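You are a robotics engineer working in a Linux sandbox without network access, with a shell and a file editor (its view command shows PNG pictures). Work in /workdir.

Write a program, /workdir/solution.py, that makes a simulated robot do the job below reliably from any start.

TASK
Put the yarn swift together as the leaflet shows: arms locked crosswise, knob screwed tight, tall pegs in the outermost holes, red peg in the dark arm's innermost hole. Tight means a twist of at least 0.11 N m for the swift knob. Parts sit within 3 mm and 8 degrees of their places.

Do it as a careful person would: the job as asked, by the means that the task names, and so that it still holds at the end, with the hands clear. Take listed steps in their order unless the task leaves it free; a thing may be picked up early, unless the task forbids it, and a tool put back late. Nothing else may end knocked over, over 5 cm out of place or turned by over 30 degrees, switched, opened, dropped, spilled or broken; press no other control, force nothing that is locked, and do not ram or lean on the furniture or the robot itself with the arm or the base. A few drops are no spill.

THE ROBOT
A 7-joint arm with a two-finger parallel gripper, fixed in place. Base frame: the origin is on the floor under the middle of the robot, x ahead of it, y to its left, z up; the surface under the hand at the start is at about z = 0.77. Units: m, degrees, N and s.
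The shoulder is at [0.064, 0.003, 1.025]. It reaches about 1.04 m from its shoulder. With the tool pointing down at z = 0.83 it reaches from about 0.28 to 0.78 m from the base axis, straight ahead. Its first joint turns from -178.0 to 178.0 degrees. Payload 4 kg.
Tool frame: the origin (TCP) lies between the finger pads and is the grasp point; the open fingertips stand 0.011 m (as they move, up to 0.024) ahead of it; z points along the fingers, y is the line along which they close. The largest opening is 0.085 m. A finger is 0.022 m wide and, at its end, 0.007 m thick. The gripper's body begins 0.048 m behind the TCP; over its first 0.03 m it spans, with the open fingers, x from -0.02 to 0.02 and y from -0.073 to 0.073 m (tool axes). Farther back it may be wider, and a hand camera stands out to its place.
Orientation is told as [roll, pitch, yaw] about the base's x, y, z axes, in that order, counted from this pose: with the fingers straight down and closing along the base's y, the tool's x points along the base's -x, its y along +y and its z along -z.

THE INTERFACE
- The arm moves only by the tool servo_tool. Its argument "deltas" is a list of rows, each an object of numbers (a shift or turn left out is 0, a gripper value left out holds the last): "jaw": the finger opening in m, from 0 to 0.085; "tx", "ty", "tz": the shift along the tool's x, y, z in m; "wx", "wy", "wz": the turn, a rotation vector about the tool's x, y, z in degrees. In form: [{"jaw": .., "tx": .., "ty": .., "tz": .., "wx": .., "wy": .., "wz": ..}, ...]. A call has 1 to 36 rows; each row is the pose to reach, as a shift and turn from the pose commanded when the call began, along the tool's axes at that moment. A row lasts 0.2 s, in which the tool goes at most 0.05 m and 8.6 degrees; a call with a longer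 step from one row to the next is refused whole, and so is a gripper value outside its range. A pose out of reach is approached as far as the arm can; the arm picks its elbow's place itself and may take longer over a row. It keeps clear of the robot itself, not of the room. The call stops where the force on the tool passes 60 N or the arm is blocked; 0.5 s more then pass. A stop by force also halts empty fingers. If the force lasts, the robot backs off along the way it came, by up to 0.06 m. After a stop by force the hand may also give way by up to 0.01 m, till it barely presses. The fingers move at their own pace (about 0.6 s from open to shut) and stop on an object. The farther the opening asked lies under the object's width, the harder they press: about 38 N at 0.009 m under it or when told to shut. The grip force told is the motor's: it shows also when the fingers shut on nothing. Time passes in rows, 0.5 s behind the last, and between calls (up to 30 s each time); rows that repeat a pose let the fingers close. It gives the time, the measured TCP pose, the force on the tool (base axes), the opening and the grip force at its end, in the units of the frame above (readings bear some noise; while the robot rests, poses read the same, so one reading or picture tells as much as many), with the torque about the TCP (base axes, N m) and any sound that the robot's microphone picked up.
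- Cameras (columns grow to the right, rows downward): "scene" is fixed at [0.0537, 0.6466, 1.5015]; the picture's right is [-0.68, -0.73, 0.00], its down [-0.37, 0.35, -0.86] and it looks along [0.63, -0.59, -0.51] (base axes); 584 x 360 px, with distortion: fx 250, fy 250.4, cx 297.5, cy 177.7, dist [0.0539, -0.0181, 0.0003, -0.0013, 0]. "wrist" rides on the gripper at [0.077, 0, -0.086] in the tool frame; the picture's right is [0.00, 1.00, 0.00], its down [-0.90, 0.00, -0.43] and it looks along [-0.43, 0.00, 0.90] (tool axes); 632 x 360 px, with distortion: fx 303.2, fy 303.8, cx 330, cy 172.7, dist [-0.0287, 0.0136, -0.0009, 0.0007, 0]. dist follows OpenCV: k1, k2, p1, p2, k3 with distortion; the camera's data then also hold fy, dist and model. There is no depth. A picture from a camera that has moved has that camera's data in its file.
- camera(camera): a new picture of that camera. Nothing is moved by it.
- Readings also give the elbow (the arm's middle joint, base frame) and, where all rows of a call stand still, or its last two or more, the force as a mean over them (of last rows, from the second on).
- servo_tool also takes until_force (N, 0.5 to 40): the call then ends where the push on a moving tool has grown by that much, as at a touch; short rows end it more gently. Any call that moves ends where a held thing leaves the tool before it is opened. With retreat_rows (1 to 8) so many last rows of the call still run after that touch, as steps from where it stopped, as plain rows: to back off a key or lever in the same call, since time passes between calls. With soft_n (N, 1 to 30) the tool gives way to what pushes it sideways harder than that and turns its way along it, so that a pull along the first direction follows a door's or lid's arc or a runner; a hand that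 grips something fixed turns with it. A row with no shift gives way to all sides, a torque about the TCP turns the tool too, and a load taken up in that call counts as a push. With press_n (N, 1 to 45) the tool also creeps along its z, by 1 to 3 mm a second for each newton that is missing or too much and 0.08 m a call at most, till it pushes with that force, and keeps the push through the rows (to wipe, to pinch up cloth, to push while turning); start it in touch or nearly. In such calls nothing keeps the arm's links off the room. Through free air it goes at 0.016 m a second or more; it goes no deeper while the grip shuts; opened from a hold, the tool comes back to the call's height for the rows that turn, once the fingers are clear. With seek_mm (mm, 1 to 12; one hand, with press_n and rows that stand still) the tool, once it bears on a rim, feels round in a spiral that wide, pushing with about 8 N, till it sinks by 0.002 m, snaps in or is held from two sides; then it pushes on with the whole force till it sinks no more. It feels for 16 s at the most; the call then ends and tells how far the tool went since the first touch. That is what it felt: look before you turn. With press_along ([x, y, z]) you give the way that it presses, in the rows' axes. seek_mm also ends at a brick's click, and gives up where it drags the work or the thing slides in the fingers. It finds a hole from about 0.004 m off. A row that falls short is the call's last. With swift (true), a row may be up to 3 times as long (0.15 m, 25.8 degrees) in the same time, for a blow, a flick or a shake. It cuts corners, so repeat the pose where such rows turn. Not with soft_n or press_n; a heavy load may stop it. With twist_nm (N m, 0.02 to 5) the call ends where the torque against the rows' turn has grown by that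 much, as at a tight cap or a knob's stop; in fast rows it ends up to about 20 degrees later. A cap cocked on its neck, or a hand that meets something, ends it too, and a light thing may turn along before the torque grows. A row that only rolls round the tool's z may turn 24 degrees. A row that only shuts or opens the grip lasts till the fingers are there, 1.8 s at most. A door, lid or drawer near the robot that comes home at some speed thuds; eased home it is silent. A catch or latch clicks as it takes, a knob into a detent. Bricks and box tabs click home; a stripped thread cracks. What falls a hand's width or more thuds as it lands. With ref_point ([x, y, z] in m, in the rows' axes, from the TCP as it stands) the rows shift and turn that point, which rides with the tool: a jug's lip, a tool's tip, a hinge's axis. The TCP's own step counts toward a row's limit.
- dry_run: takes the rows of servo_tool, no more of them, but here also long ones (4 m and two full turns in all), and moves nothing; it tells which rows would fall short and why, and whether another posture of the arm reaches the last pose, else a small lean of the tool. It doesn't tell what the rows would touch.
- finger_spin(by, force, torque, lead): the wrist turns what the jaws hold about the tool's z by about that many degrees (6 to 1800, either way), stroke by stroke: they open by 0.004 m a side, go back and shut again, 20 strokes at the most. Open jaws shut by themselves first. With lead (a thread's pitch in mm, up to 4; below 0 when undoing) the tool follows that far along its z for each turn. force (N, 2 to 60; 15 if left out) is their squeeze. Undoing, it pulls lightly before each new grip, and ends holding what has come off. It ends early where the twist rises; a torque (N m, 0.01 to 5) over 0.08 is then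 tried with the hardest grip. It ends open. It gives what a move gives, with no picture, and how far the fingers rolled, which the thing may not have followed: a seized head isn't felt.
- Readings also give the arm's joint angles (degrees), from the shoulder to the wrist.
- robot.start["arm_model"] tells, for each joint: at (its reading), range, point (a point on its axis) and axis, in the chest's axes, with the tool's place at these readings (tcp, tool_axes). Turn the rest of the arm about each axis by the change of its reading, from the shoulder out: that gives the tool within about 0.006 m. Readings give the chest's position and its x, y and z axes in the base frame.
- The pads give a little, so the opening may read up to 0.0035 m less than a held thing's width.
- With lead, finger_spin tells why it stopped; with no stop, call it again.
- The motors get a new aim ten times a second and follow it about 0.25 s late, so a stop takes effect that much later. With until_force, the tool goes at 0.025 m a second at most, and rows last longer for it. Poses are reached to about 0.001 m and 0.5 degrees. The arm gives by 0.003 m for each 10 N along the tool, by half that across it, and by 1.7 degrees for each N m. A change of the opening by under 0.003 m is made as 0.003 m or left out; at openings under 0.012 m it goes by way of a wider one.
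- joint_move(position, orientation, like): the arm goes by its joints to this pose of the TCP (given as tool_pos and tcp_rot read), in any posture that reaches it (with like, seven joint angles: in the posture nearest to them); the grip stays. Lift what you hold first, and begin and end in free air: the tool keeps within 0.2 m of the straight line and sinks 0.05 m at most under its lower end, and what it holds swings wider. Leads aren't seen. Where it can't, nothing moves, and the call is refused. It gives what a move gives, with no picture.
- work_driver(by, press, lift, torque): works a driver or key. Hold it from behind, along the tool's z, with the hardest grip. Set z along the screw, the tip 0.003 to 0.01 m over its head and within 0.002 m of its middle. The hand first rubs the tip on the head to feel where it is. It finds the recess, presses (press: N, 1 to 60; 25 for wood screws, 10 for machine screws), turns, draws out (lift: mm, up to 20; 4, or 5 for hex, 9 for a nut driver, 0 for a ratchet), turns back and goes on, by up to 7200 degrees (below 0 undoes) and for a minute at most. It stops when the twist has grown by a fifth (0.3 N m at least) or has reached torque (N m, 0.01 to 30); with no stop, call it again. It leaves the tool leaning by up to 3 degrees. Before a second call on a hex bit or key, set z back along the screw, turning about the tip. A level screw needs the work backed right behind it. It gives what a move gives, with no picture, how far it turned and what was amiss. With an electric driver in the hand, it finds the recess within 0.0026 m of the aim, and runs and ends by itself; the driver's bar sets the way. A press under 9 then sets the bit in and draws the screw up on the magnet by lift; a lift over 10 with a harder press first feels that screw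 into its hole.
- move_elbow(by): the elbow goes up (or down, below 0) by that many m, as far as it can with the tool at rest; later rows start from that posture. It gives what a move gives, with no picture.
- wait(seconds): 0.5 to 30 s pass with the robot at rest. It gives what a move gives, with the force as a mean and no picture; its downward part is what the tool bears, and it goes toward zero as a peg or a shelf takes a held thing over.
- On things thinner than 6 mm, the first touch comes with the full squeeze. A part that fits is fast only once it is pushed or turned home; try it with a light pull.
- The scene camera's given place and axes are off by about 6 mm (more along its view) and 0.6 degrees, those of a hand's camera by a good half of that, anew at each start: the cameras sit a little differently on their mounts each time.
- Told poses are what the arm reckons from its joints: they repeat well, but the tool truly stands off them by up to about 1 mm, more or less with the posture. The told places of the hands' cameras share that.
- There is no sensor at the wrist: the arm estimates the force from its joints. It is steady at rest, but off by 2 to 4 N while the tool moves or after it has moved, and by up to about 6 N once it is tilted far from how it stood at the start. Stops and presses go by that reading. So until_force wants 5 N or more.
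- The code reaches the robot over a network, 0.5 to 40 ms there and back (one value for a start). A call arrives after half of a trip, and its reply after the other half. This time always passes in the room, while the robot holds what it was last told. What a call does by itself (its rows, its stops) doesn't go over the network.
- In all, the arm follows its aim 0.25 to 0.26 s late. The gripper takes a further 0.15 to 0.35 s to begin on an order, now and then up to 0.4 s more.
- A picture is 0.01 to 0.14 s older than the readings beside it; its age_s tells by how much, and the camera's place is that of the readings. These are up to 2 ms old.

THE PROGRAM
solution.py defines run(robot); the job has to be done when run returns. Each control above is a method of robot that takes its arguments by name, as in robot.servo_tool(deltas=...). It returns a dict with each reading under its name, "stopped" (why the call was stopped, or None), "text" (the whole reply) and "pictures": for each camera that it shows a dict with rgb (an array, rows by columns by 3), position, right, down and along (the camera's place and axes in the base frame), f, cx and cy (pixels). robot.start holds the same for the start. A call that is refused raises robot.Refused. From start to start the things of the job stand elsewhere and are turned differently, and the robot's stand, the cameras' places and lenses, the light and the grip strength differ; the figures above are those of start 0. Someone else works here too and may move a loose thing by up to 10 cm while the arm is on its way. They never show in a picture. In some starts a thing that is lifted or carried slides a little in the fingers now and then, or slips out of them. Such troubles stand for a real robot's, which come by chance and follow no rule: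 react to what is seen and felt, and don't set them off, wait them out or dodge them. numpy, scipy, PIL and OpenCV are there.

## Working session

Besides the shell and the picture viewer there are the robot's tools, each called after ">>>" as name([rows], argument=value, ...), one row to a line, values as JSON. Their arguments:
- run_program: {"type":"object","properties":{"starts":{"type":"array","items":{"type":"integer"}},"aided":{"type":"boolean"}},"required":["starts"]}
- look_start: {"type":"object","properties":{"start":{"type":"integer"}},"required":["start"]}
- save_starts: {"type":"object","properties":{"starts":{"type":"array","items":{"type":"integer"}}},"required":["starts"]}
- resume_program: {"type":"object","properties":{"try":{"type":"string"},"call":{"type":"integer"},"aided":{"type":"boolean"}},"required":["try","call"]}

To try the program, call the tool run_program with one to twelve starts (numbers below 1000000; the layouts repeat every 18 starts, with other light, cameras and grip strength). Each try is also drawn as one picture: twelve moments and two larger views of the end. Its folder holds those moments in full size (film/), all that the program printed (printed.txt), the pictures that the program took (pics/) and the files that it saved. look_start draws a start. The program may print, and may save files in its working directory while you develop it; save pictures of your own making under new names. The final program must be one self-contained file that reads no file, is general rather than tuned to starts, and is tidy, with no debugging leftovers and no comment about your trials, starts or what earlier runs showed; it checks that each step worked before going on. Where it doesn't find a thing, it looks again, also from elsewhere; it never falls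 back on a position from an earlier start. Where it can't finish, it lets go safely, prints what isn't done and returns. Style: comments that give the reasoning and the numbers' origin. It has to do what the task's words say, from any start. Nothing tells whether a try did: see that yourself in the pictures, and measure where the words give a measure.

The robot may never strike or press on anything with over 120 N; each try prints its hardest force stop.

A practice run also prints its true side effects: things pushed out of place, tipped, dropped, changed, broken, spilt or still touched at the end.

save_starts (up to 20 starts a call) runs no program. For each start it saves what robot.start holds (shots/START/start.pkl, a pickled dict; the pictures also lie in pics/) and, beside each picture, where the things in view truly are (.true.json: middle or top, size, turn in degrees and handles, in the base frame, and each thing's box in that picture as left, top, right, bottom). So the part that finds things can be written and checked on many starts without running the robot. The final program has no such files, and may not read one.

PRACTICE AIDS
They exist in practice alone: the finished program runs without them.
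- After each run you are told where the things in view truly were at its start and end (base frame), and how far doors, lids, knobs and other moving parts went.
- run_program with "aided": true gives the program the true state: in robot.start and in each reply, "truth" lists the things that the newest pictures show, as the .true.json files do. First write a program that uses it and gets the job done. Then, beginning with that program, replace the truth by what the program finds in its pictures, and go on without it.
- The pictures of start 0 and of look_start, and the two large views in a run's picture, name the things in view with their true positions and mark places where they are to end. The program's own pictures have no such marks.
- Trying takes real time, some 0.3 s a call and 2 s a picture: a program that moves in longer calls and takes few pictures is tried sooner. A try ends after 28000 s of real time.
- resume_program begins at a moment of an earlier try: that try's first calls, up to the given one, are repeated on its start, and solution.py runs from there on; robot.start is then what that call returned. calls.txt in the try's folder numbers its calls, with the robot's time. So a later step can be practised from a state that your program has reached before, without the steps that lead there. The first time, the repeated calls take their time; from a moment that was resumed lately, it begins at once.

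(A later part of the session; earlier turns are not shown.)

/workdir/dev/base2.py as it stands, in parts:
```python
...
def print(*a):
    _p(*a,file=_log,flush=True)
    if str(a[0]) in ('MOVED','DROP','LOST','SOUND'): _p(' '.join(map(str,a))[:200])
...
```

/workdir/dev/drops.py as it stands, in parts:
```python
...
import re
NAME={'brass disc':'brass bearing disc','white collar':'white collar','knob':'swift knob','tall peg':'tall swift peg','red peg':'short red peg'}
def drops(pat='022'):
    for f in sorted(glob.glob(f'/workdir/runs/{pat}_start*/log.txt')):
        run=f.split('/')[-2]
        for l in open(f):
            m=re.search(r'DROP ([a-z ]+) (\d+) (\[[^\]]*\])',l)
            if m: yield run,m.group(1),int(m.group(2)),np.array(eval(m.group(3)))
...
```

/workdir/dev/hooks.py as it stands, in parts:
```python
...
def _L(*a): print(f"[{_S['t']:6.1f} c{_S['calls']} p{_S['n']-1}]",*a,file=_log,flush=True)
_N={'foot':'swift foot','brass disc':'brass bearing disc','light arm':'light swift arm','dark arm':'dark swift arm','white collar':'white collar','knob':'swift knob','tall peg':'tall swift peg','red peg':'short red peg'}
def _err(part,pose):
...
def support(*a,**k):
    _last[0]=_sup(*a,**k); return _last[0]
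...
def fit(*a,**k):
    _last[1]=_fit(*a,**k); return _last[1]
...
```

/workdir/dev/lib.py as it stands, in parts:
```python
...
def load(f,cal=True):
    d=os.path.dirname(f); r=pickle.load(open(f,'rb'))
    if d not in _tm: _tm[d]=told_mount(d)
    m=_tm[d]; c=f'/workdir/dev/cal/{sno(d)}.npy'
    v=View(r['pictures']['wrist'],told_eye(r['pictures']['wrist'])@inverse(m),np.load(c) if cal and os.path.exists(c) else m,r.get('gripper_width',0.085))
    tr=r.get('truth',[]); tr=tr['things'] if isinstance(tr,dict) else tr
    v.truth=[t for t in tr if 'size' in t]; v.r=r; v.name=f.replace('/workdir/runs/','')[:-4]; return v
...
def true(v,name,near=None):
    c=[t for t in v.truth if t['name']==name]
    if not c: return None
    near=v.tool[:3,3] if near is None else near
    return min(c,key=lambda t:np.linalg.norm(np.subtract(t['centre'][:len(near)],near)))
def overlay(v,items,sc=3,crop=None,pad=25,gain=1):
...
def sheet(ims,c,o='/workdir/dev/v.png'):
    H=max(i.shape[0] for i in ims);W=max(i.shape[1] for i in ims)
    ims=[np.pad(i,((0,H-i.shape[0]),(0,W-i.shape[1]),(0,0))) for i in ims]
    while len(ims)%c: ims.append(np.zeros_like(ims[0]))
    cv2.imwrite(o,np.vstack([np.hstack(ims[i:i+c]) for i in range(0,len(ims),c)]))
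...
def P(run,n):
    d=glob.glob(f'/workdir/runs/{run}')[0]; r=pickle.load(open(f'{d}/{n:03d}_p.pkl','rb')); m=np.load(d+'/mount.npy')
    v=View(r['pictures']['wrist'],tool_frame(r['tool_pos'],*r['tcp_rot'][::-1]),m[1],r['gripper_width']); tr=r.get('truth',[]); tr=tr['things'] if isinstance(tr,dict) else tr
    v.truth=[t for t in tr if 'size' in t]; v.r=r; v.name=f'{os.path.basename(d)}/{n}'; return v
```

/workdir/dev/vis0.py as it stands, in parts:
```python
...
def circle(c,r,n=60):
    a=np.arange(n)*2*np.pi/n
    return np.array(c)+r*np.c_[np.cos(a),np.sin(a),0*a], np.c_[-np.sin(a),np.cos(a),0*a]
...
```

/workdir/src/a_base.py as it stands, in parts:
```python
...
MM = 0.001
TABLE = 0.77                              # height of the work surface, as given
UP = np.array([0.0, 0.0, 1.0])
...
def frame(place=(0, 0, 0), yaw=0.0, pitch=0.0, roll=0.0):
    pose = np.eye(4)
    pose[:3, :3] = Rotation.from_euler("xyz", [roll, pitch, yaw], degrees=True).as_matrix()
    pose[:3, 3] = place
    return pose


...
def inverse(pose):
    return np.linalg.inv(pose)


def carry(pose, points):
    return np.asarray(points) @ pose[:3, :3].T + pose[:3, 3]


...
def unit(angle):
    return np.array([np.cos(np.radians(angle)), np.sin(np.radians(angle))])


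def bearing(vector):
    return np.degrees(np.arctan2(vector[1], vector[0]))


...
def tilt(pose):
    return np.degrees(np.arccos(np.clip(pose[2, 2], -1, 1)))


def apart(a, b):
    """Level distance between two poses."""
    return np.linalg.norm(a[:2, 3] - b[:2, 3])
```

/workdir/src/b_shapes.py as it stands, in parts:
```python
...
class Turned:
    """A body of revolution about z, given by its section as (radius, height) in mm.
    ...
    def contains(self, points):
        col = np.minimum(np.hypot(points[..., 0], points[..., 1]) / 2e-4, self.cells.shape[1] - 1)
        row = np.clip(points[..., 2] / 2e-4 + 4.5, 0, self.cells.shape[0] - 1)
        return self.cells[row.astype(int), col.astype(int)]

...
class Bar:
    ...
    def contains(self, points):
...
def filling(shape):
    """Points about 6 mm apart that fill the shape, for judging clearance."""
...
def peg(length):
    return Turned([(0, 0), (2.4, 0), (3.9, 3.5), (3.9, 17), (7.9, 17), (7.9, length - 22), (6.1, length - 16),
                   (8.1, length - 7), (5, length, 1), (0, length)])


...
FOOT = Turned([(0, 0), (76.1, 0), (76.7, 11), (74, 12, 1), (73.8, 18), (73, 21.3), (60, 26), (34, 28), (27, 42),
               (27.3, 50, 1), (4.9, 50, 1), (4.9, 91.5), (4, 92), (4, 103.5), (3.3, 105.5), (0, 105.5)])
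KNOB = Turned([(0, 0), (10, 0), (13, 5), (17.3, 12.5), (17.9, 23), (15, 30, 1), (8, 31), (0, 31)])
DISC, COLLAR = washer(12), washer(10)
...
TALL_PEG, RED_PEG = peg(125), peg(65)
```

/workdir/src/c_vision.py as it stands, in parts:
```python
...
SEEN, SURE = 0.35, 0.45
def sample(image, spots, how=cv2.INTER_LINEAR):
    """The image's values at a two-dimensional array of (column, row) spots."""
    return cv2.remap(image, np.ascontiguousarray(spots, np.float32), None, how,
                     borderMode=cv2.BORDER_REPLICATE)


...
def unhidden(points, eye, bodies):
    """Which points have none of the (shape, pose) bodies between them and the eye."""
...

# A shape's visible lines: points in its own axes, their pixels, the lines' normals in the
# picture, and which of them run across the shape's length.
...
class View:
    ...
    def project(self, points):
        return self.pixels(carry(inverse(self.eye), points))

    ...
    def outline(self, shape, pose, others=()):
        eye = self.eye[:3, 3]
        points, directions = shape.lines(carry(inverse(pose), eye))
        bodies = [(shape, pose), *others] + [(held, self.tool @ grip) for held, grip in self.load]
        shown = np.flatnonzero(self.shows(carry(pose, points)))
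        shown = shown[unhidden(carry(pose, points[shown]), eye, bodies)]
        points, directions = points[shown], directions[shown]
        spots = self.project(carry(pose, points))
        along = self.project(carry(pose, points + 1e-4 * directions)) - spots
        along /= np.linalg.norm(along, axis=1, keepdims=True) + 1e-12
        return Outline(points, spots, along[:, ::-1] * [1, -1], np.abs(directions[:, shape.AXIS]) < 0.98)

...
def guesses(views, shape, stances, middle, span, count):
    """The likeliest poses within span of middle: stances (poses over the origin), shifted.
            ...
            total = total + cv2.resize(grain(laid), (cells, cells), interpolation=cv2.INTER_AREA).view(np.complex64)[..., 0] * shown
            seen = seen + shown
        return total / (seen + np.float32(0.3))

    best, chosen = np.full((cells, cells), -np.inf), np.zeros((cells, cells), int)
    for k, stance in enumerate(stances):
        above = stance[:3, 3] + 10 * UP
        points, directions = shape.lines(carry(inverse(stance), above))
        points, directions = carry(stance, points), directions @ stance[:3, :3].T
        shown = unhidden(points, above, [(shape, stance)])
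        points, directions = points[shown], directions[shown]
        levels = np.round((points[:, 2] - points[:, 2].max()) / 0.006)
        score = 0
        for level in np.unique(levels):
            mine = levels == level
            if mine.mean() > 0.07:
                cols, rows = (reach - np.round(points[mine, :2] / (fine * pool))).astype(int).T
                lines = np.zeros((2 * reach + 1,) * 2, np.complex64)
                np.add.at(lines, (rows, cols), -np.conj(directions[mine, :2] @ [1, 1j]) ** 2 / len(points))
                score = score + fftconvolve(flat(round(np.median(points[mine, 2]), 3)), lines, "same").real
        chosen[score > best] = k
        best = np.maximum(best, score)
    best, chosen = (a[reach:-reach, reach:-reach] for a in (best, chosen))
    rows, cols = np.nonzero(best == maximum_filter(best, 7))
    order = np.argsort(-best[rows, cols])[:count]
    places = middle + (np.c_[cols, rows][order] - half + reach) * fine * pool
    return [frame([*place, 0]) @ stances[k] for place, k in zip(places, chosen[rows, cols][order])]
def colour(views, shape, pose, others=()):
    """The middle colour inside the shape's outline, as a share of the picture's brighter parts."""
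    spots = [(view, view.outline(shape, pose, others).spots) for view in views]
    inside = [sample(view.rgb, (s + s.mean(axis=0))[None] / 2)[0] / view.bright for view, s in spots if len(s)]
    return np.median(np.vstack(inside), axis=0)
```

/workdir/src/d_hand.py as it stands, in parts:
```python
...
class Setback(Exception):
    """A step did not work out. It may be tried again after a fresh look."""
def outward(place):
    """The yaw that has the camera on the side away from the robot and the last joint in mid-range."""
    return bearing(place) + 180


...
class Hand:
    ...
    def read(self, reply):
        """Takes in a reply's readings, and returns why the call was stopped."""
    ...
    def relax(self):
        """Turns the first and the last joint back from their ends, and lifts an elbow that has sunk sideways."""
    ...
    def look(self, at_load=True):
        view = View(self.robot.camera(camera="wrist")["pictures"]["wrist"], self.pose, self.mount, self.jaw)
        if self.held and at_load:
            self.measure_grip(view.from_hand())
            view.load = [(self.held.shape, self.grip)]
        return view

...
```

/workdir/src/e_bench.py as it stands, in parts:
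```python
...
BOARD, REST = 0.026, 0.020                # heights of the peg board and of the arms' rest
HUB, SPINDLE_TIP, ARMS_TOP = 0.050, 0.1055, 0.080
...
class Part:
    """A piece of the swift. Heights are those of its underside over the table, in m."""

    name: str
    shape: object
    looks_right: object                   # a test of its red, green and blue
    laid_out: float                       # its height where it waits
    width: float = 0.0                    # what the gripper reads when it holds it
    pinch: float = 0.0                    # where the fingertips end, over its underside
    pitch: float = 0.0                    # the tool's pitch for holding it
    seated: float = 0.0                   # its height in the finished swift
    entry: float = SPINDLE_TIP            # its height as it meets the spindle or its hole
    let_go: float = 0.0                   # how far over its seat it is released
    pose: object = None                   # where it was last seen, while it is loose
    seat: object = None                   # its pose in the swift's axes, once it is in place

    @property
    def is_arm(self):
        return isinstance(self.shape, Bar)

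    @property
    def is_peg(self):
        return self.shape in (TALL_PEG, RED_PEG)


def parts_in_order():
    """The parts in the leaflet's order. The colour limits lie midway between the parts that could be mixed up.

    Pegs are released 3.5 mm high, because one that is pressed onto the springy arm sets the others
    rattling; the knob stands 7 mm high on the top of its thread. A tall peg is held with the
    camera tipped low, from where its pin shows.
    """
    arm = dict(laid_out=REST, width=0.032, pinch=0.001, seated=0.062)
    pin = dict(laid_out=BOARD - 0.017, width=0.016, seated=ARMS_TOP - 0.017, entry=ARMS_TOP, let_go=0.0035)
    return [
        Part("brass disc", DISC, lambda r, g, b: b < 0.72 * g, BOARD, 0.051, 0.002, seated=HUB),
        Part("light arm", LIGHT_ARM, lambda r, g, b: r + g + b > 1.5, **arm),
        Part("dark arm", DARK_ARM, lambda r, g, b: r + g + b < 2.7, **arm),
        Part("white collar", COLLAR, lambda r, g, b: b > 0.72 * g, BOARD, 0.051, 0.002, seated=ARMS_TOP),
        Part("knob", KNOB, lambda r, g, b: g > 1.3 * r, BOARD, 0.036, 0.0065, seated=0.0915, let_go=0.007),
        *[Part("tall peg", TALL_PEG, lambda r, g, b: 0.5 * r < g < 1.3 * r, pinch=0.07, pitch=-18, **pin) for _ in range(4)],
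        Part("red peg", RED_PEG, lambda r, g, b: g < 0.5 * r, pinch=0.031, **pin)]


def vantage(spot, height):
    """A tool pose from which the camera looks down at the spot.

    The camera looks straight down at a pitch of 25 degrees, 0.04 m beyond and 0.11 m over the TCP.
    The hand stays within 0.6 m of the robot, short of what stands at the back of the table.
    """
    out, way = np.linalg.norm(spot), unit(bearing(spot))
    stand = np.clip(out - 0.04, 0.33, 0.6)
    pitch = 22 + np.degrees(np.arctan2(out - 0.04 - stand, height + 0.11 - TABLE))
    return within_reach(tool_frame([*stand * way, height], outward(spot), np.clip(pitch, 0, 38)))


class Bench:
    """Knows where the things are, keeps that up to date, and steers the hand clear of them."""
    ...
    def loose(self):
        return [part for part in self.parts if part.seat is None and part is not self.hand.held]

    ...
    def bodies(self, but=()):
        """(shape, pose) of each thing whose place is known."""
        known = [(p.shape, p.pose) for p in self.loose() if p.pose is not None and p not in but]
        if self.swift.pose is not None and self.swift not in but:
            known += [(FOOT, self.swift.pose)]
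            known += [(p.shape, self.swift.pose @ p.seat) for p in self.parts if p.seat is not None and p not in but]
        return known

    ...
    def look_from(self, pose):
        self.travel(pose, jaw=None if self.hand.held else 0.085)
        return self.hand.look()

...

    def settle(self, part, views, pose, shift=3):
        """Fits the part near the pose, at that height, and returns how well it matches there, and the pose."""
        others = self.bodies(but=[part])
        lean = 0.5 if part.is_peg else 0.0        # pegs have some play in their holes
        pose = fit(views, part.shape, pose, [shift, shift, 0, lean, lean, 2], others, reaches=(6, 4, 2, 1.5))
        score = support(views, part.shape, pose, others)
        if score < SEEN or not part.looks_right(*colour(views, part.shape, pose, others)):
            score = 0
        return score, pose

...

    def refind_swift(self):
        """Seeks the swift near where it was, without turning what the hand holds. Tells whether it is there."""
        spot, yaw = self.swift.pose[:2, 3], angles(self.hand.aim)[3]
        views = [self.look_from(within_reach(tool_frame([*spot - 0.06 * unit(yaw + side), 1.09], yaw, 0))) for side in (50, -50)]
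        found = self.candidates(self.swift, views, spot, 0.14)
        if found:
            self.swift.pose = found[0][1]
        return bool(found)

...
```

View /workdir/dev/v.png

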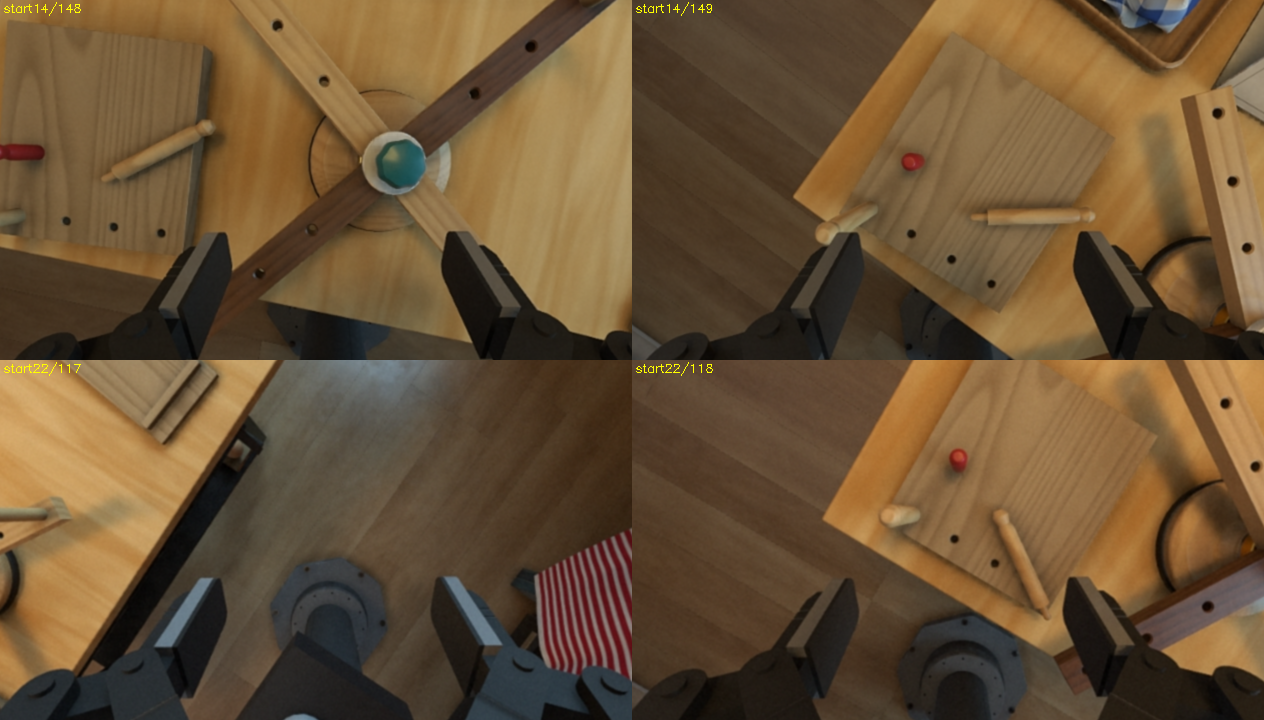

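```bash
cd /workdir && cp -r src src_021 && python - <<'EOF'
import re
def sub(f,a,b,n=1):
    s=open(f).read(); assert s.count(a)>=1,(f,a); open(f,'w').write(s.replace(a,b) if n==0 else s.replace(a,b,n))
sub('src/b_shapes.py',"KNOB = Turned([(0, 0), (10, 0), (13, 5), (17.3, 12.5), (17.9, 23), (15, 30, 1), (8, 31), (0, 31)])",
"KNOB = Turned([(4, 6), (4, 0, 1), (10, 0, 1), (10, 6), (13.5, 6, 1), (17.4, 12.5), (17.6, 23), (15, 30, 1), (8, 31),\n               (0, 31), (0, 6)])")
f='src/e_bench.py'
sub(f,"""    pose: object = None                   # where it was last seen, while it is loose
""","""    rests: tuple = (0,)                   # the tilts at which it can come to rest
    upset: bool = False                   # whether it may have fallen, and so may lie anywhere and anyhow
    pose: object = None                   # where it was last seen, while it is loose
""")
sub(f,"""entry=ARMS_TOP, let_go=0.0035)""","""entry=ARMS_TOP, let_go=0.0035,
               rests=(0, 90))""")
sub(f,"""seated=0.0915, let_go=0.007),""","""seated=0.0915, let_go=0.007,
             rests=(0, 90, 180)),""")
sub(f,'''def vantage(spot, height):''','''def centre(shape, pose):
    return carry(pose, shape.height / 2 * UP)


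def resting(shape, level, yaw, lean):
    """A pose over the origin in which the shape stands, lies or is upside down on a surface of that height."""
    middle = shape.radius if lean == 90 else shape.height / 2
    return frame((TABLE + level + middle) * UP, yaw, lean) @ frame(-shape.height / 2 * UP)


def vantage(spot, height):''')
s=open(f).read()
a=s.index("    def settle(self"); b=s.index("    def refind_swift")
s=s[:a]+'''    def settle(self, part, views, pose, shift=3, leeway=0):
        """Fits the part near the pose, and returns how well it matches there, and the pose.

        Only with leeway (mm and degrees) may it rise and tilt, as where it leans on something.
        """
        others = self.bodies(but=[part])
        lean = leeway + 0.5 * part.is_peg         # pegs have some play in their holes
        pose = fit(views, part.shape, pose, [shift, shift, leeway, lean, lean, 2], others,
                   reaches=(6, 6, 4, 3, 2, 1.5) if leeway else (6, 4, 2, 1.5), axes=frame(centre(part.shape, pose)))
        score = support(views, part.shape, pose, others) - 0.04 * bool(leeway)      # a freer fit must be clearly better
        if score < SEEN or not part.looks_right(*colour(views, part.shape, pose, others)):
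            score = 0
        return score, pose

    def follow(self, part, views, shift=3):
        """Brings the part's pose up to date; it must still be about where it was."""
        turns = (0, 3, -3, 6, -6, 10, -10) if part.shape.radius > 0.2 else [0]     # a long part's end swings out of a fit's reach
        score, pose = max((self.settle(part, views, part.pose @ frame(yaw=turn), shift) for turn in turns), key=lambda f: f[0])
        if not score:
            raise Setback(f"the {part.name} is no longer where it was")
        part.pose = pose

    def stances(self, part):
        """The poses over the origin in which the part may be met, in groups that differ only in bearing."""
        # An arm looks alike after a half turn and the cross after a quarter, so the bearing nearest to its own is taken.
        period = 90 if all(p.seat is not None for p in self.parts if p.is_arm) else 180
        yaws = self.cross + np.arange(-period / 2, period / 2, 1.5) if part.shape.radius > 0.2 else [0]
        ways = {(part.laid_out, 0)} if part.is_peg else {(part.laid_out, 0), (0, 0)}
        if part.upset:
            ways |= set(itertools.product((0, BOARD, HUB, ARMS_TOP), part.rests))
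        for level, lean in ways:
            # A lying part looks much alike either way round, so each way gets its own group.
            for group in np.arange(0, 360, 4).reshape(2, -1) if lean == 90 else [yaws]:
                yield [resting(part.shape, level, yaw, lean) for yaw in group]

    def candidates(self, part, views, middle, span):
        """(score, pose) for each place near middle where the part may be, the best first."""
        count, leeways = (5, (0, 10)) if part.upset else (12, [0])
        found = [self.settle(part, views, pose, leeway=leeway) for stances in self.stances(part)
                 for pose in guesses(views, part.shape, stances, middle, span, count) for leeway in leeways]
        return sorted((f for f in found if f[0] and self.is_free(part, f[1])), key=lambda f: -f[0])

    def is_free(self, part, pose):
        """Whether the part could be there without sharing its place with a known thing."""
        points = carry(pose, filling(FOOT if part is self.swift else part.shape))
        return all((part.upset or apart(pose, place) > 0.025) and shape.contains(carry(inverse(place), points)).mean() < 0.02
                   for shape, place in self.bodies(but=[part]))

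    def find(self, things):
        """Finds the things anew: from high above first, then each likely place from close by.

        The pose of a thing that is nowhere to be seen stays unknown.
        """
        last = {part: part.pose for part in things}
        for part in things:
            part.pose = None
        # Three pictures cover the table within reach; the later rounds look from other places.
        for out, bearings in ((0.62, (-30, 0, 32)), (0.42, (55, 18, -18, -55)), (0.72, (-45, -15, 15, 45))):
            self.hand.relax()
            wide = [self.look_from(vantage(out * unit(b), 1.12)) for b in bearings]
            close = []
            # What is hard to make out comes last, when the places of the rest are ruled out.
            for part in sorted(things, key=lambda p: (p.upset, p.shape is TALL_PEG)):
                for lead in self.leads(part, last[part], wide):
                    self.confirm(part, centre(part.shape, lead)[:2], close)
                    if part.pose is not None:
                        break
                part.upset |= part.pose is None and last[part] is not None and part is not self.swift
            if all(part.pose is not None for part in things):
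                break

    def leads(self, part, last, wide):
        """Poses near which a missing part is worth a close look.

        A tall peg is faint from afar, but it is likely to stand near the pegs that are found.
        """
        if part.pose is None:
            if last is not None and part.upset:
                yield last
            if part.shape is TALL_PEG:
                yield from [p.pose for p in self.loose() if p.is_peg and p.pose is not None]
            yield from [pose for _, pose in self.candidates(part, wide, np.array([0.55, 0.0]), 0.6)[:3]]

    def confirm(self, part, spot, close):
        """Seeks the part in three close pictures of the spot, which also tell its height. close keeps such sets."""
        views = next((views for middle, views in close if np.linalg.norm(middle - spot) < 0.09), None)
        if views is None:
            views = [self.look_from(vantage(spot + 0.055 * unit(outward(spot) + side), 1.0)) for side in (90, 210, 330)]
            close.append((spot, views))
        found = self.candidates(part, views, spot, 0.14)
        if found and found[0][0] > SURE:
            part.pose = found[0][1]

'''+s[b:]
open(f,'w').write(s)
EOF
cd dev; cat > e2.py <<'EOF'
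from drops import *
import sys
def bench_from(V,skip):
    b=Bench(type('H',(),{'held':None})()); T={(t['name'],tuple(np.round(t['centre'],2))):t for v in V for t in v.truth}
    free=list(b.parts)
    for t in T.values():
        if np.linalg.norm(np.subtract(t['centre'],skip['centre']))<.002: continue
        if t['name']=='swift foot': b.swift.pose=frame([*t['centre'][:2],TABLE]); continue
        p=next((p for p in free if NAME.get(p.name)==t['name']),None)
        if p and t['tilt'] in (0,180): free.remove(p); p.pose=frame(t['centre'],0,t['tilt'])@frame(-p.shape.height/2*UP)
        elif p and p.is_peg:
            best=max(((support(V,p.shape,q),q) for y in range(0,360,3) for q in [frame(t['centre'],y,t['tilt'])@frame(-p.shape.height/2*UP)]),key=lambda f:f[0]); free.remove(p); p.pose=best[1]
    return b,free
seen={}; k=0
for run,nm,n,spot in drops():
    v=P(run,n); T=[t for t in v.truth if t['name']==NAME[nm] and not (nm=='tall peg' and abs(t['centre'][2]-.8415)<.002) and (run,tuple(t['centre'])) not in seen]
    if not T: continue
    t=min(T,key=lambda t:np.linalg.norm(t['centre'][:2]-spot)); seen[run,tuple(t['centre'])]=1
    k+=1
    if k%2!=int(sys.argv[1]) or (len(sys.argv)>2 and sys.argv[2] not in nm): continue
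    V=[P(run,n+k) for k in range(3)]; b,free=bench_from(V,t); part=next(p for p in free if p.name==nm); part.upset=True
    t0=time.time(); c=b.candidates(part,V,spot,0.14)
    far=[f for f in c if np.linalg.norm(centre(part.shape,f[1])-t['centre'])>.006 or (abs(tilt(f[1])-t['tilt'])>30 and 'r' not in nm[-1] and 'disc' not in nm)]
    flip=[f for f in c if c and f[1][:3,2]@c[0][1][:3,2]<-.5]
    print(run[-2:],nm,n,'z',t['centre'][2],'tilt',t['tilt'],'|',*( [f'{c[0][0]:.2f}',np.round((centre(part.shape,c[0][1])-t['centre'])*1000,1),f'{tilt(c[0][1]):.0f}'] if c else ['NONE']),'| wrong',*([f'{far[0][0]:.2f}',np.round((centre(part.shape,far[0][1])-t['centre'])*1000),f'{tilt(far[0][1]):.0f}'] if far else []),'flip',f'{flip[0][0]:.2f}' if flip else '',f'{time.time()-t0:.0f}s',flush=True)
EOF
(OMP_NUM_THREADS=1 python e2.py 0 > /tmp/o0 2>&1 & OMP_NUM_THREADS=1 python e2.py 1 > /tmp/o1 2>&1; wait); cat /tmp/o0 /tmp/o1 | sort -k2,3
```

```text
24 brass disc 21 z 0.808 tilt 14 | 0.69 [0.9 0.2 0.1] 14 | wrong 0.53 [-3.  1. 10.] 8 flip  4s
25 brass disc 21 z 0.802 tilt 0 | 0.94 [-0.9  0.2  0. ] 0 | wrong 0.57 [-2. -1. 24.] 0 flip  4s
26 brass disc 21 z 0.81 tilt 18 | 0.71 [-0.6 -0.2 -2.5] 16 | wrong 0.51 [ 0.  1. 16.] 0 flip  4s
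27 brass disc 19 z 0.81 tilt 20 | 0.71 [-0.3  0.   0. ] 19 | wrong 0.51 [ 1.  2. 16.] 0 flip  4s
28 brass disc 21 z 0.802 tilt 0 | NONE | wrong flip  4s
29 brass disc 19 z 0.802 tilt 0 | 0.88 [-1.   0.2  0. ] 0 | wrong 0.64 [-12.  -7.  24.] 0 flip  5s
30 brass disc 21 z 0.808 tilt 14 | 0.75 [-0.1  0.5 -2.1] 15 | wrong 0.67 [0. 4. 6.] 16 flip  4s
27 knob 25 z 0.813 tilt 90 | 0.52 [-0.6  0.7  0.6] 90 | wrong 0.49 [-0. -0.  1.] 23 flip 0.47 13s
23 knob 26 z 0.811 tilt 0 | 0.79 [-0.2 -0.2  0.5] 0 | wrong 0.58 [-8.  1. 24.] 0 flip 0.57 17s
26 knob 27 z 0.814 tilt 162 | 0.70 [-0.3 -0.  -2.5] 0 | wrong 0.70 [-0. -0. -2.] 0 flip 0.61 13s
30 knob 27 z 0.785 tilt 180 | 0.79 [-0.8  1.1 -4.4] 18 | wrong 0.79 [-1.  1. -4.] 18 flip 0.70 15s
24 knob 28 z 0.811 tilt 0 | 0.82 [ 0.4 -0.5  0.5] 0 | wrong 0.54 [2. 0. 6.] 152 flip 0.54 16s
25 knob 31 z 0.811 tilt 180 | 0.75 [-1.3  0.8 -3.1] 19 | wrong 0.75 [-1.  1. -3.] 19 flip 0.67 16s
28 knob 31 z 0.813 tilt 90 | 0.67 [-1.1 -0.3  0.6] 90 | wrong 0.59 [-1.  0. -1.] 0 flip 0.51 14s
23 red peg 41 z 0.828 tilt 0 | 0.68 [-0.5 -0.4  0.5] 0 | wrong 0.50 [  3.  -0. -16.] 0 flip  11s
24 red peg 43 z 0.828 tilt 0 | 0.77 [0.8 0.2 0.5] 0 | wrong 0.53 [  2.  -0. -16.] 0 flip  11s
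25 red peg 46 z 0.828 tilt 0 | 0.74 [-0.8 -0.3  0.5] 0 | wrong 0.58 [-1. -0. -6.] 0 flip  11s
26 red peg 42 z 0.828 tilt 0 | 0.74 [ 0.1 -0.1  0.5] 0 | wrong 0.43 [ -0.   0. -16.] 0 flip  9s
28 red peg 46 z 0.821 tilt 13 | 0.66 [-0.4 -0.1 -1.3] 14 | wrong flip  10s
29 red peg 37 z 0.828 tilt 0 | 0.73 [-0.4 -0.4  0.5] 0 | wrong 0.55 [  5.   2. -16.] 0 flip  11s
30 red peg 42 z 0.828 tilt 0 | 0.74 [-0.4 -0.1  0.5] 0 | wrong 0.51 [ -1.   1. -16.] 0 flip  9s
23 tall peg 31 z 0.778 tilt 90 | 0.50 [-2.5 -1.   0.1] 90 | wrong 0.48 [  1. -17.   0.] 90 flip 0.46 14s
24 tall peg 33 z 0.789 tilt 101 | 0.54 [ 0.2 -1.6  3.1] 100 | wrong 0.40 [-1. -2. 15.] 90 flip  13s
24 tall peg 38 z 0.801 tilt 113 | 0.48 [-0.8  2.8  2.9] 111 | wrong 0.43 [ -4.   3. -23.] 90 flip 0.38 12s
25 tall peg 36 z 0.778 tilt 90 | 0.58 [-0.   0.7 -1.1] 90 | wrong 0.42 [-17.  11.  26.] 90 flip 0.51 13s
25 tall peg 41 z 0.858 tilt 0 | 0.58 [-0.4 -0.1  0.5] 0 | wrong flip  12s
26 tall peg 32 z 0.778 tilt 90 | 0.54 [ 0.2 -0.4  4.8] 96 | wrong 0.42 [-15.  -2.  18.] 106 flip 0.41 10s
26 tall peg 37 z 0.858 tilt 0 | 0.55 [-0.8 -0.5  0.5] 0 | wrong 0.38 [ 24. -32. -54.] 90 flip  10s
27 tall peg 30 z 0.778 tilt 90 | 0.44 [-6.3  2.7  0.1] 90 | wrong 0.44 [-6.  3.  0.] 90 flip 0.39 10s
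27 tall peg 35 z 0.778 tilt 90 | 0.43 [-1.  -0.3  0.1] 90 | wrong 0.42 [-42. -56.  16.] 99 flip  12s
28 tall peg 36 z 0.778 tilt 90 | 0.50 [-7.2  3.   0.1] 90 | wrong 0.50 [-7.  3.  0.] 90 flip 0.41 13s
28 tall peg 41 z 0.789 tilt 101 | 0.53 [-0.3 -1.2 -1. ] 103 | wrong 0.43 [ 0. -2. 15.] 90 flip  13s
29 tall peg 27 z 0.778 tilt 90 | 0.45 [-5.4 14.5  0.1] 90 | wrong 0.45 [-5. 14.  0.] 90 flip 0.43 12s
29 tall peg 32 z 0.008 tilt 90 | 0.41 [189.5 121.1 770.1] 90 | wrong 0.41 [189. 121. 770.] 90 flip 0.38 13s
30 tall peg 32 z 0.778 tilt 90 | 0.45 [-2.6  0.1  0.1] 90 | wrong 0.35 [-3.  1. 13.] 97 flip 0.35 13s
30 tall peg 37 z 0.794 tilt 95 | 0.65 [-0.8  0.1  1. ] 96 | wrong 0.49 [-2.  1. 10.] 90 flip 0.45 13s
23 white collar 21 z 0.801 tilt 0 | 0.93 [ 0.  -0.4  0. ] 0 | wrong 0.61 [-8. -4. 24.] 0 flip  5s
25 white collar 26 z 0.801 tilt 0 | 0.96 [-0.7  0.8  0. ] 0 | wrong 0.51 [-2.  2. 24.] 0 flip  4s
28 white collar 26 z 0.775 tilt 180 | 0.96 [-0.7 -0.1  0. ] 0 | wrong 0.63 [-3.  5. 26.] 0 flip  4s
```

```bash
cd /workdir/dev; cat > e3.py <<'EOF'
from drops import *
ims=[]
def tpose(V,t,shape):
    return max(((support(V,shape,q),q) for y in range(0,360,1) for q in [frame(t['centre'],y,t['tilt'])@frame(-shape.height/2*UP)]),key=lambda f:f[0])
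D={}
for run,nm,n,spot in drops():
    if (run[-2:],n) in (('23',31),('27',30),('27',35),('28',36),('29',27),('30',32),('26',32),('25',36)):
        V=[P(run,n+k) for k in range(3)]
        t=min((t for t in V[0].truth if t['name']==NAME[nm] and t['tilt']==90),key=lambda t:np.linalg.norm(t['centre'][:2]-spot))
        s,q=tpose(V,t,TALL_PEG); print(run,n,f'{s:.2f}',t['centre'],t['yaw'],bearing(q[:3,2])); D[run,n]=q
        for v in V[:2]:
            c=v.project(np.array(t['centre'])); im=overlay(v,[],sc=2); ims.append(cv2.getRectSubPix(im,(320,280),tuple(map(float,c*2))))
sheet(ims,4); pickle.dump(D,open('lying.pkl','wb'))
EOF
python e3.py
```

```text
022_start23 31 0.48 [0.551, 0.234, 0.778] -163.0 -73.0
022_start25 36 0.63 [0.512, 0.175, 0.778] -137.0 -46.99999999999999
022_start26 32 0.50 [0.476, 0.197, 0.778] -90.0 0.0
022_start27 30 0.51 [0.324, 0.188, 0.778] -36.0 -126.00000000000003
022_start27 35 0.39 [0.359, 0.253, 0.778] -124.0 -33.999999999999986
022_start28 36 0.47 [0.421, 0.153, 0.778] -24.0 -114.0
022_start29 27 0.40 [0.527, 0.21, 0.778] -171.0 -81.00000000000003
022_start30 32 0.42 [0.418, 0.112, 0.778] -173.0 -82.99999999999999
```

View /workdir/dev/v.png

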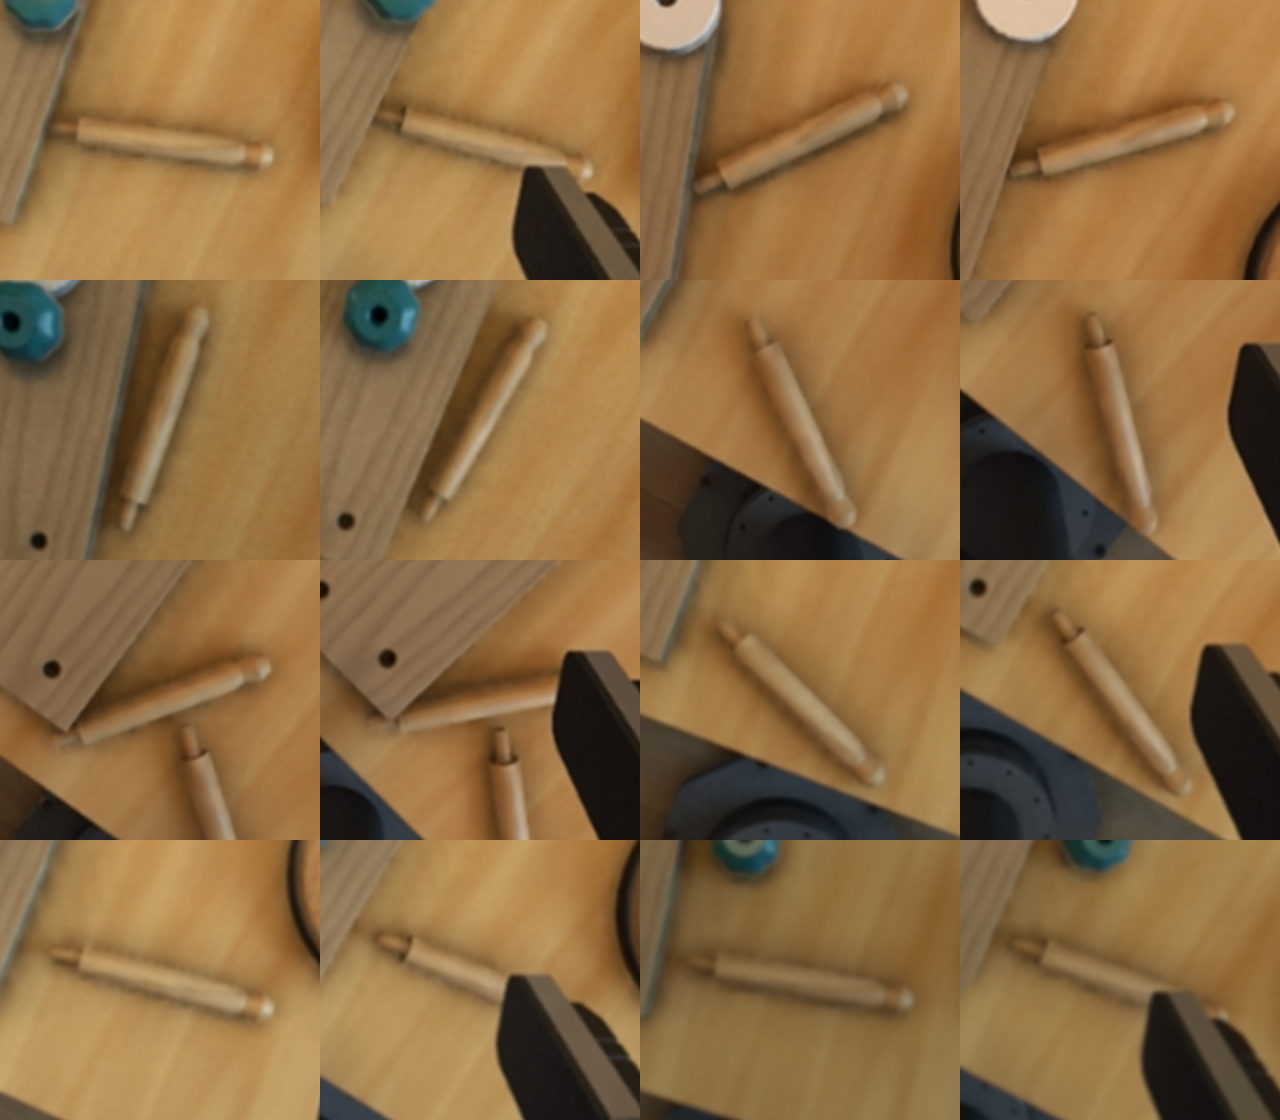

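```bash
cd /workdir/dev; cat > e4.py <<'EOF'
from drops import *
D=pickle.load(open('lying.pkl','rb')); ims=[]
def strip(v,q,sc=7):
    # picture laid flat along the peg
    u=q[:3,2]; w=np.cross(UP,u); a,b=np.meshgrid(np.arange(-8,133,1/sc)*MM,np.arange(-14,14,1/sc)*MM)
    return np.clip(sample(v.rgb,v.project(q[:3,3]+a[...,None]*u+b[...,None]*w),cv2.INTER_CUBIC)[:,:,::-1]*1.1,0,255).astype(np.uint8)
for (run,n),q in list(D.items())[:8:2]+[list(D.items())[1]]:
  for k in (0,2):
    v=P(run,n+k); im=strip(v,q,4.5)
    if k==0:
        for r,h in TALL_PEG.corners:
            for s in (-1,1): cv2.circle(im,(int((h*1000+8)*4.5),int((14+s*r*1000)*4.5)),1,(0,255,0),-1)
    ims.append(im)
sheet(ims,2)
EOF
python e4.py
```

```text
(no output)
```

View /workdir/dev/v.png

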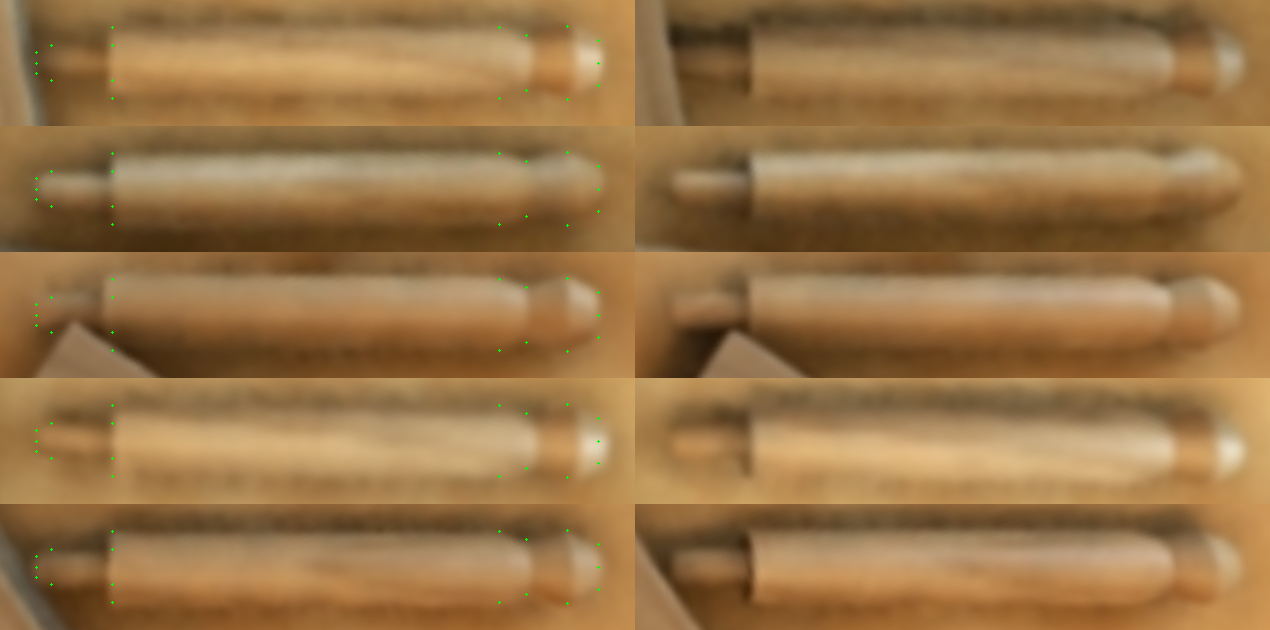

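```bash
cd /workdir && cat > dev/ed.py <<'EOF'
def sub(f,a,b):
    f='/workdir/src/'+f; s=open(f).read(); assert s.count(a)==1,(f,s.count(a),a); open(f,'w').write(s.replace(a,b))
def cut(f,a,b,new):
    f='/workdir/src/'+f; s=open(f).read(); i=s.index(a); j=s.index(b,i) if b else len(s); open(f,'w').write(s[:i]+new+s[j:])
EOF
cd dev && python - <<'EOF'
from ed import *
sub('b_shapes.py',"""(3.9, 17), (7.9, 17), (7.9, length - 22), (6.1, length - 16),
                   (8.1, length - 7), (5, length, 1)""","""(3.9, 17), (7.9, 17, 1), (7.9, length - 22), (6.1, length - 16, 1),
                   (8.1, length - 7, 1), (5, length, 1)""")
sub('c_vision.py',"""        points, directions = carry(stance, points), directions @ stance[:3, :3].T
        shown = unhidden(points, above, [(shape, stance)])
        points, directions = points[shown], directions[shown]
""","""        shown = unhidden(carry(stance, points), above, [(shape, stance)])
        across = runs_across(shape, directions[shown])
        weights = 1 / len(across) + across / across.sum()
        points, directions = carry(stance, points[shown]), directions[shown] @ stance[:3, :3].T
""")
sub('c_vision.py',"** 2 / len(points))","** 2 * weights[mine])")
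sub('c_vision.py',"np.abs(directions[:, shape.AXIS]) < 0.98)","runs_across(shape, directions))")
sub('c_vision.py',"# A shape's visible lines:","""def runs_across(shape, directions):
    return np.abs(directions[:, shape.AXIS]) < 0.98


# A shape's visible lines:""")
EOF
(OMP_NUM_THREADS=1 python e2.py 0 peg > /tmp/o0 2>&1 & OMP_NUM_THREADS=1 python e2.py 1 peg > /tmp/o1 2>&1; wait); cat /tmp/o0 /tmp/o1 | sort -k2,3
cat > e5.py <<'EOF'
from drops import *
ims=[]
for run,n,lean in (('022_start25',31,180),('022_start30',27,180),('022_start26',27,162),('022_start23',26,0),('022_start24',28,0)):
    V=[P(run,n+k) for k in range(3)]; t=true(V[0],'swift knob')
    for v in V[:2]: ims.append(cv2.getRectSubPix(overlay(v,[],sc=4,gain=1.5),(210,200),tuple(map(float,v.project(np.array(t['centre']))*4))))
    for lean in (0,180):
        p=fit(V,KNOB,frame(t['centre'],0,lean)@frame(-.0155*UP),[2,2,0,0,0,0]); print(run,lean,support(V,KNOB,p))
        for v in V[:2]: ims.append(overlay(v,[(KNOB,p)],sc=4,crop=(52,50),gain=1.5))
V=[P('022_start28',21+k) for k in range(3)]; t=true(V[0],'brass bearing disc'); p=frame(t['centre'])@frame(-.006*UP); print(support(V,DISC,p),colour(V,DISC,p))
sheet(ims,6)
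EOF
python e5.py
```

```text
23 red peg 41 z 0.828 tilt 0 | 0.61 [-0.5 -0.4  0.5] 0 | wrong 0.46 [  4.  -0. -16.] 0 flip  14s
24 red peg 43 z 0.828 tilt 0 | 0.77 [0.8 0.2 0.5] 0 | wrong 0.53 [  2.  -0. -16.] 0 flip  11s
25 red peg 46 z 0.828 tilt 0 | 0.74 [-0.8 -0.3  0.5] 0 | wrong 0.55 [-1. -0. -7.] 0 flip  13s
26 red peg 42 z 0.828 tilt 0 | 0.74 [ 0.1 -0.1  0.5] 0 | wrong 0.43 [ -0.   0. -16.] 0 flip  11s
28 red peg 46 z 0.821 tilt 13 | 0.58 [-0.4 -0.1 -1. ] 14 | wrong flip  12s
29 red peg 37 z 0.828 tilt 0 | 0.63 [-0.4 -0.4  0.5] 0 | wrong 0.48 [  5.   2. -16.] 0 flip  12s
30 red peg 42 z 0.828 tilt 0 | 0.74 [-0.4 -0.1  0.5] 0 | wrong 0.51 [ -1.   1. -16.] 0 flip  10s
23 tall peg 31 z 0.778 tilt 90 | 0.43 [-3.2 -0.6  0.1] 90 | wrong flip 0.36 18s
24 tall peg 33 z 0.789 tilt 101 | 0.48 [ 0.7  0.  -0.3] 101 | wrong 0.39 [  2.  -1. -11.] 90 flip  18s
24 tall peg 38 z 0.801 tilt 113 | NONE | wrong flip  17s
25 tall peg 36 z 0.778 tilt 90 | 0.54 [ 0.   0.6 -1. ] 90 | wrong 0.39 [ 11. 144.  50.] 90 flip 0.43 16s
25 tall peg 41 z 0.858 tilt 0 | 0.57 [-0.4 -0.1  0.5] 0 | wrong 0.36 [-0. -0. 25.] 0 flip  16s
26 tall peg 32 z 0.778 tilt 90 | 0.36 [-0.3  0.1  0.1] 90 | wrong flip  15s
26 tall peg 37 z 0.858 tilt 0 | 0.51 [-0.8 -0.5  0.5] 0 | wrong flip  15s
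27 tall peg 30 z 0.778 tilt 90 | 0.49 [-1.5 -0.2  0.1] 90 | wrong flip  15s
27 tall peg 35 z 0.778 tilt 90 | 0.35 [-1.1 -0.2  0.1] 90 | wrong flip  16s
28 tall peg 36 z 0.778 tilt 90 | 0.42 [-0.5  0.1  0.1] 90 | wrong 0.37 [-7.  3.  0.] 90 flip  16s
28 tall peg 41 z 0.789 tilt 101 | 0.45 [-0.9 -0.2 -0.4] 100 | wrong flip  15s
29 tall peg 27 z 0.778 tilt 90 | 0.41 [1.1 0.1 0.1] 90 | wrong flip  17s
29 tall peg 32 z 0.008 tilt 90 | NONE | wrong flip  17s
30 tall peg 32 z 0.778 tilt 90 | NONE | wrong flip  14s
30 tall peg 37 z 0.794 tilt 95 | 0.45 [-0.6  0.2  1. ] 95 | wrong 0.36 [-2.  1. 10.] 90 flip  14s
022_start25 0 0.6628497089228843
022_start25 180 0.6716678212880625
022_start30 0 0.7549928044438714
022_start30 180 0.7005812774449169
022_start26 0 0.691206937936777
022_start26 180 0.45531798940295487
022_start23 0 0.7945051926038551
022_start23 180 0.5689371683697101
022_start24 0 0.8209568284785665
022_start24 180 0.4379466235256788
0.9391583286169445 [1.99 2.   1.43]
```

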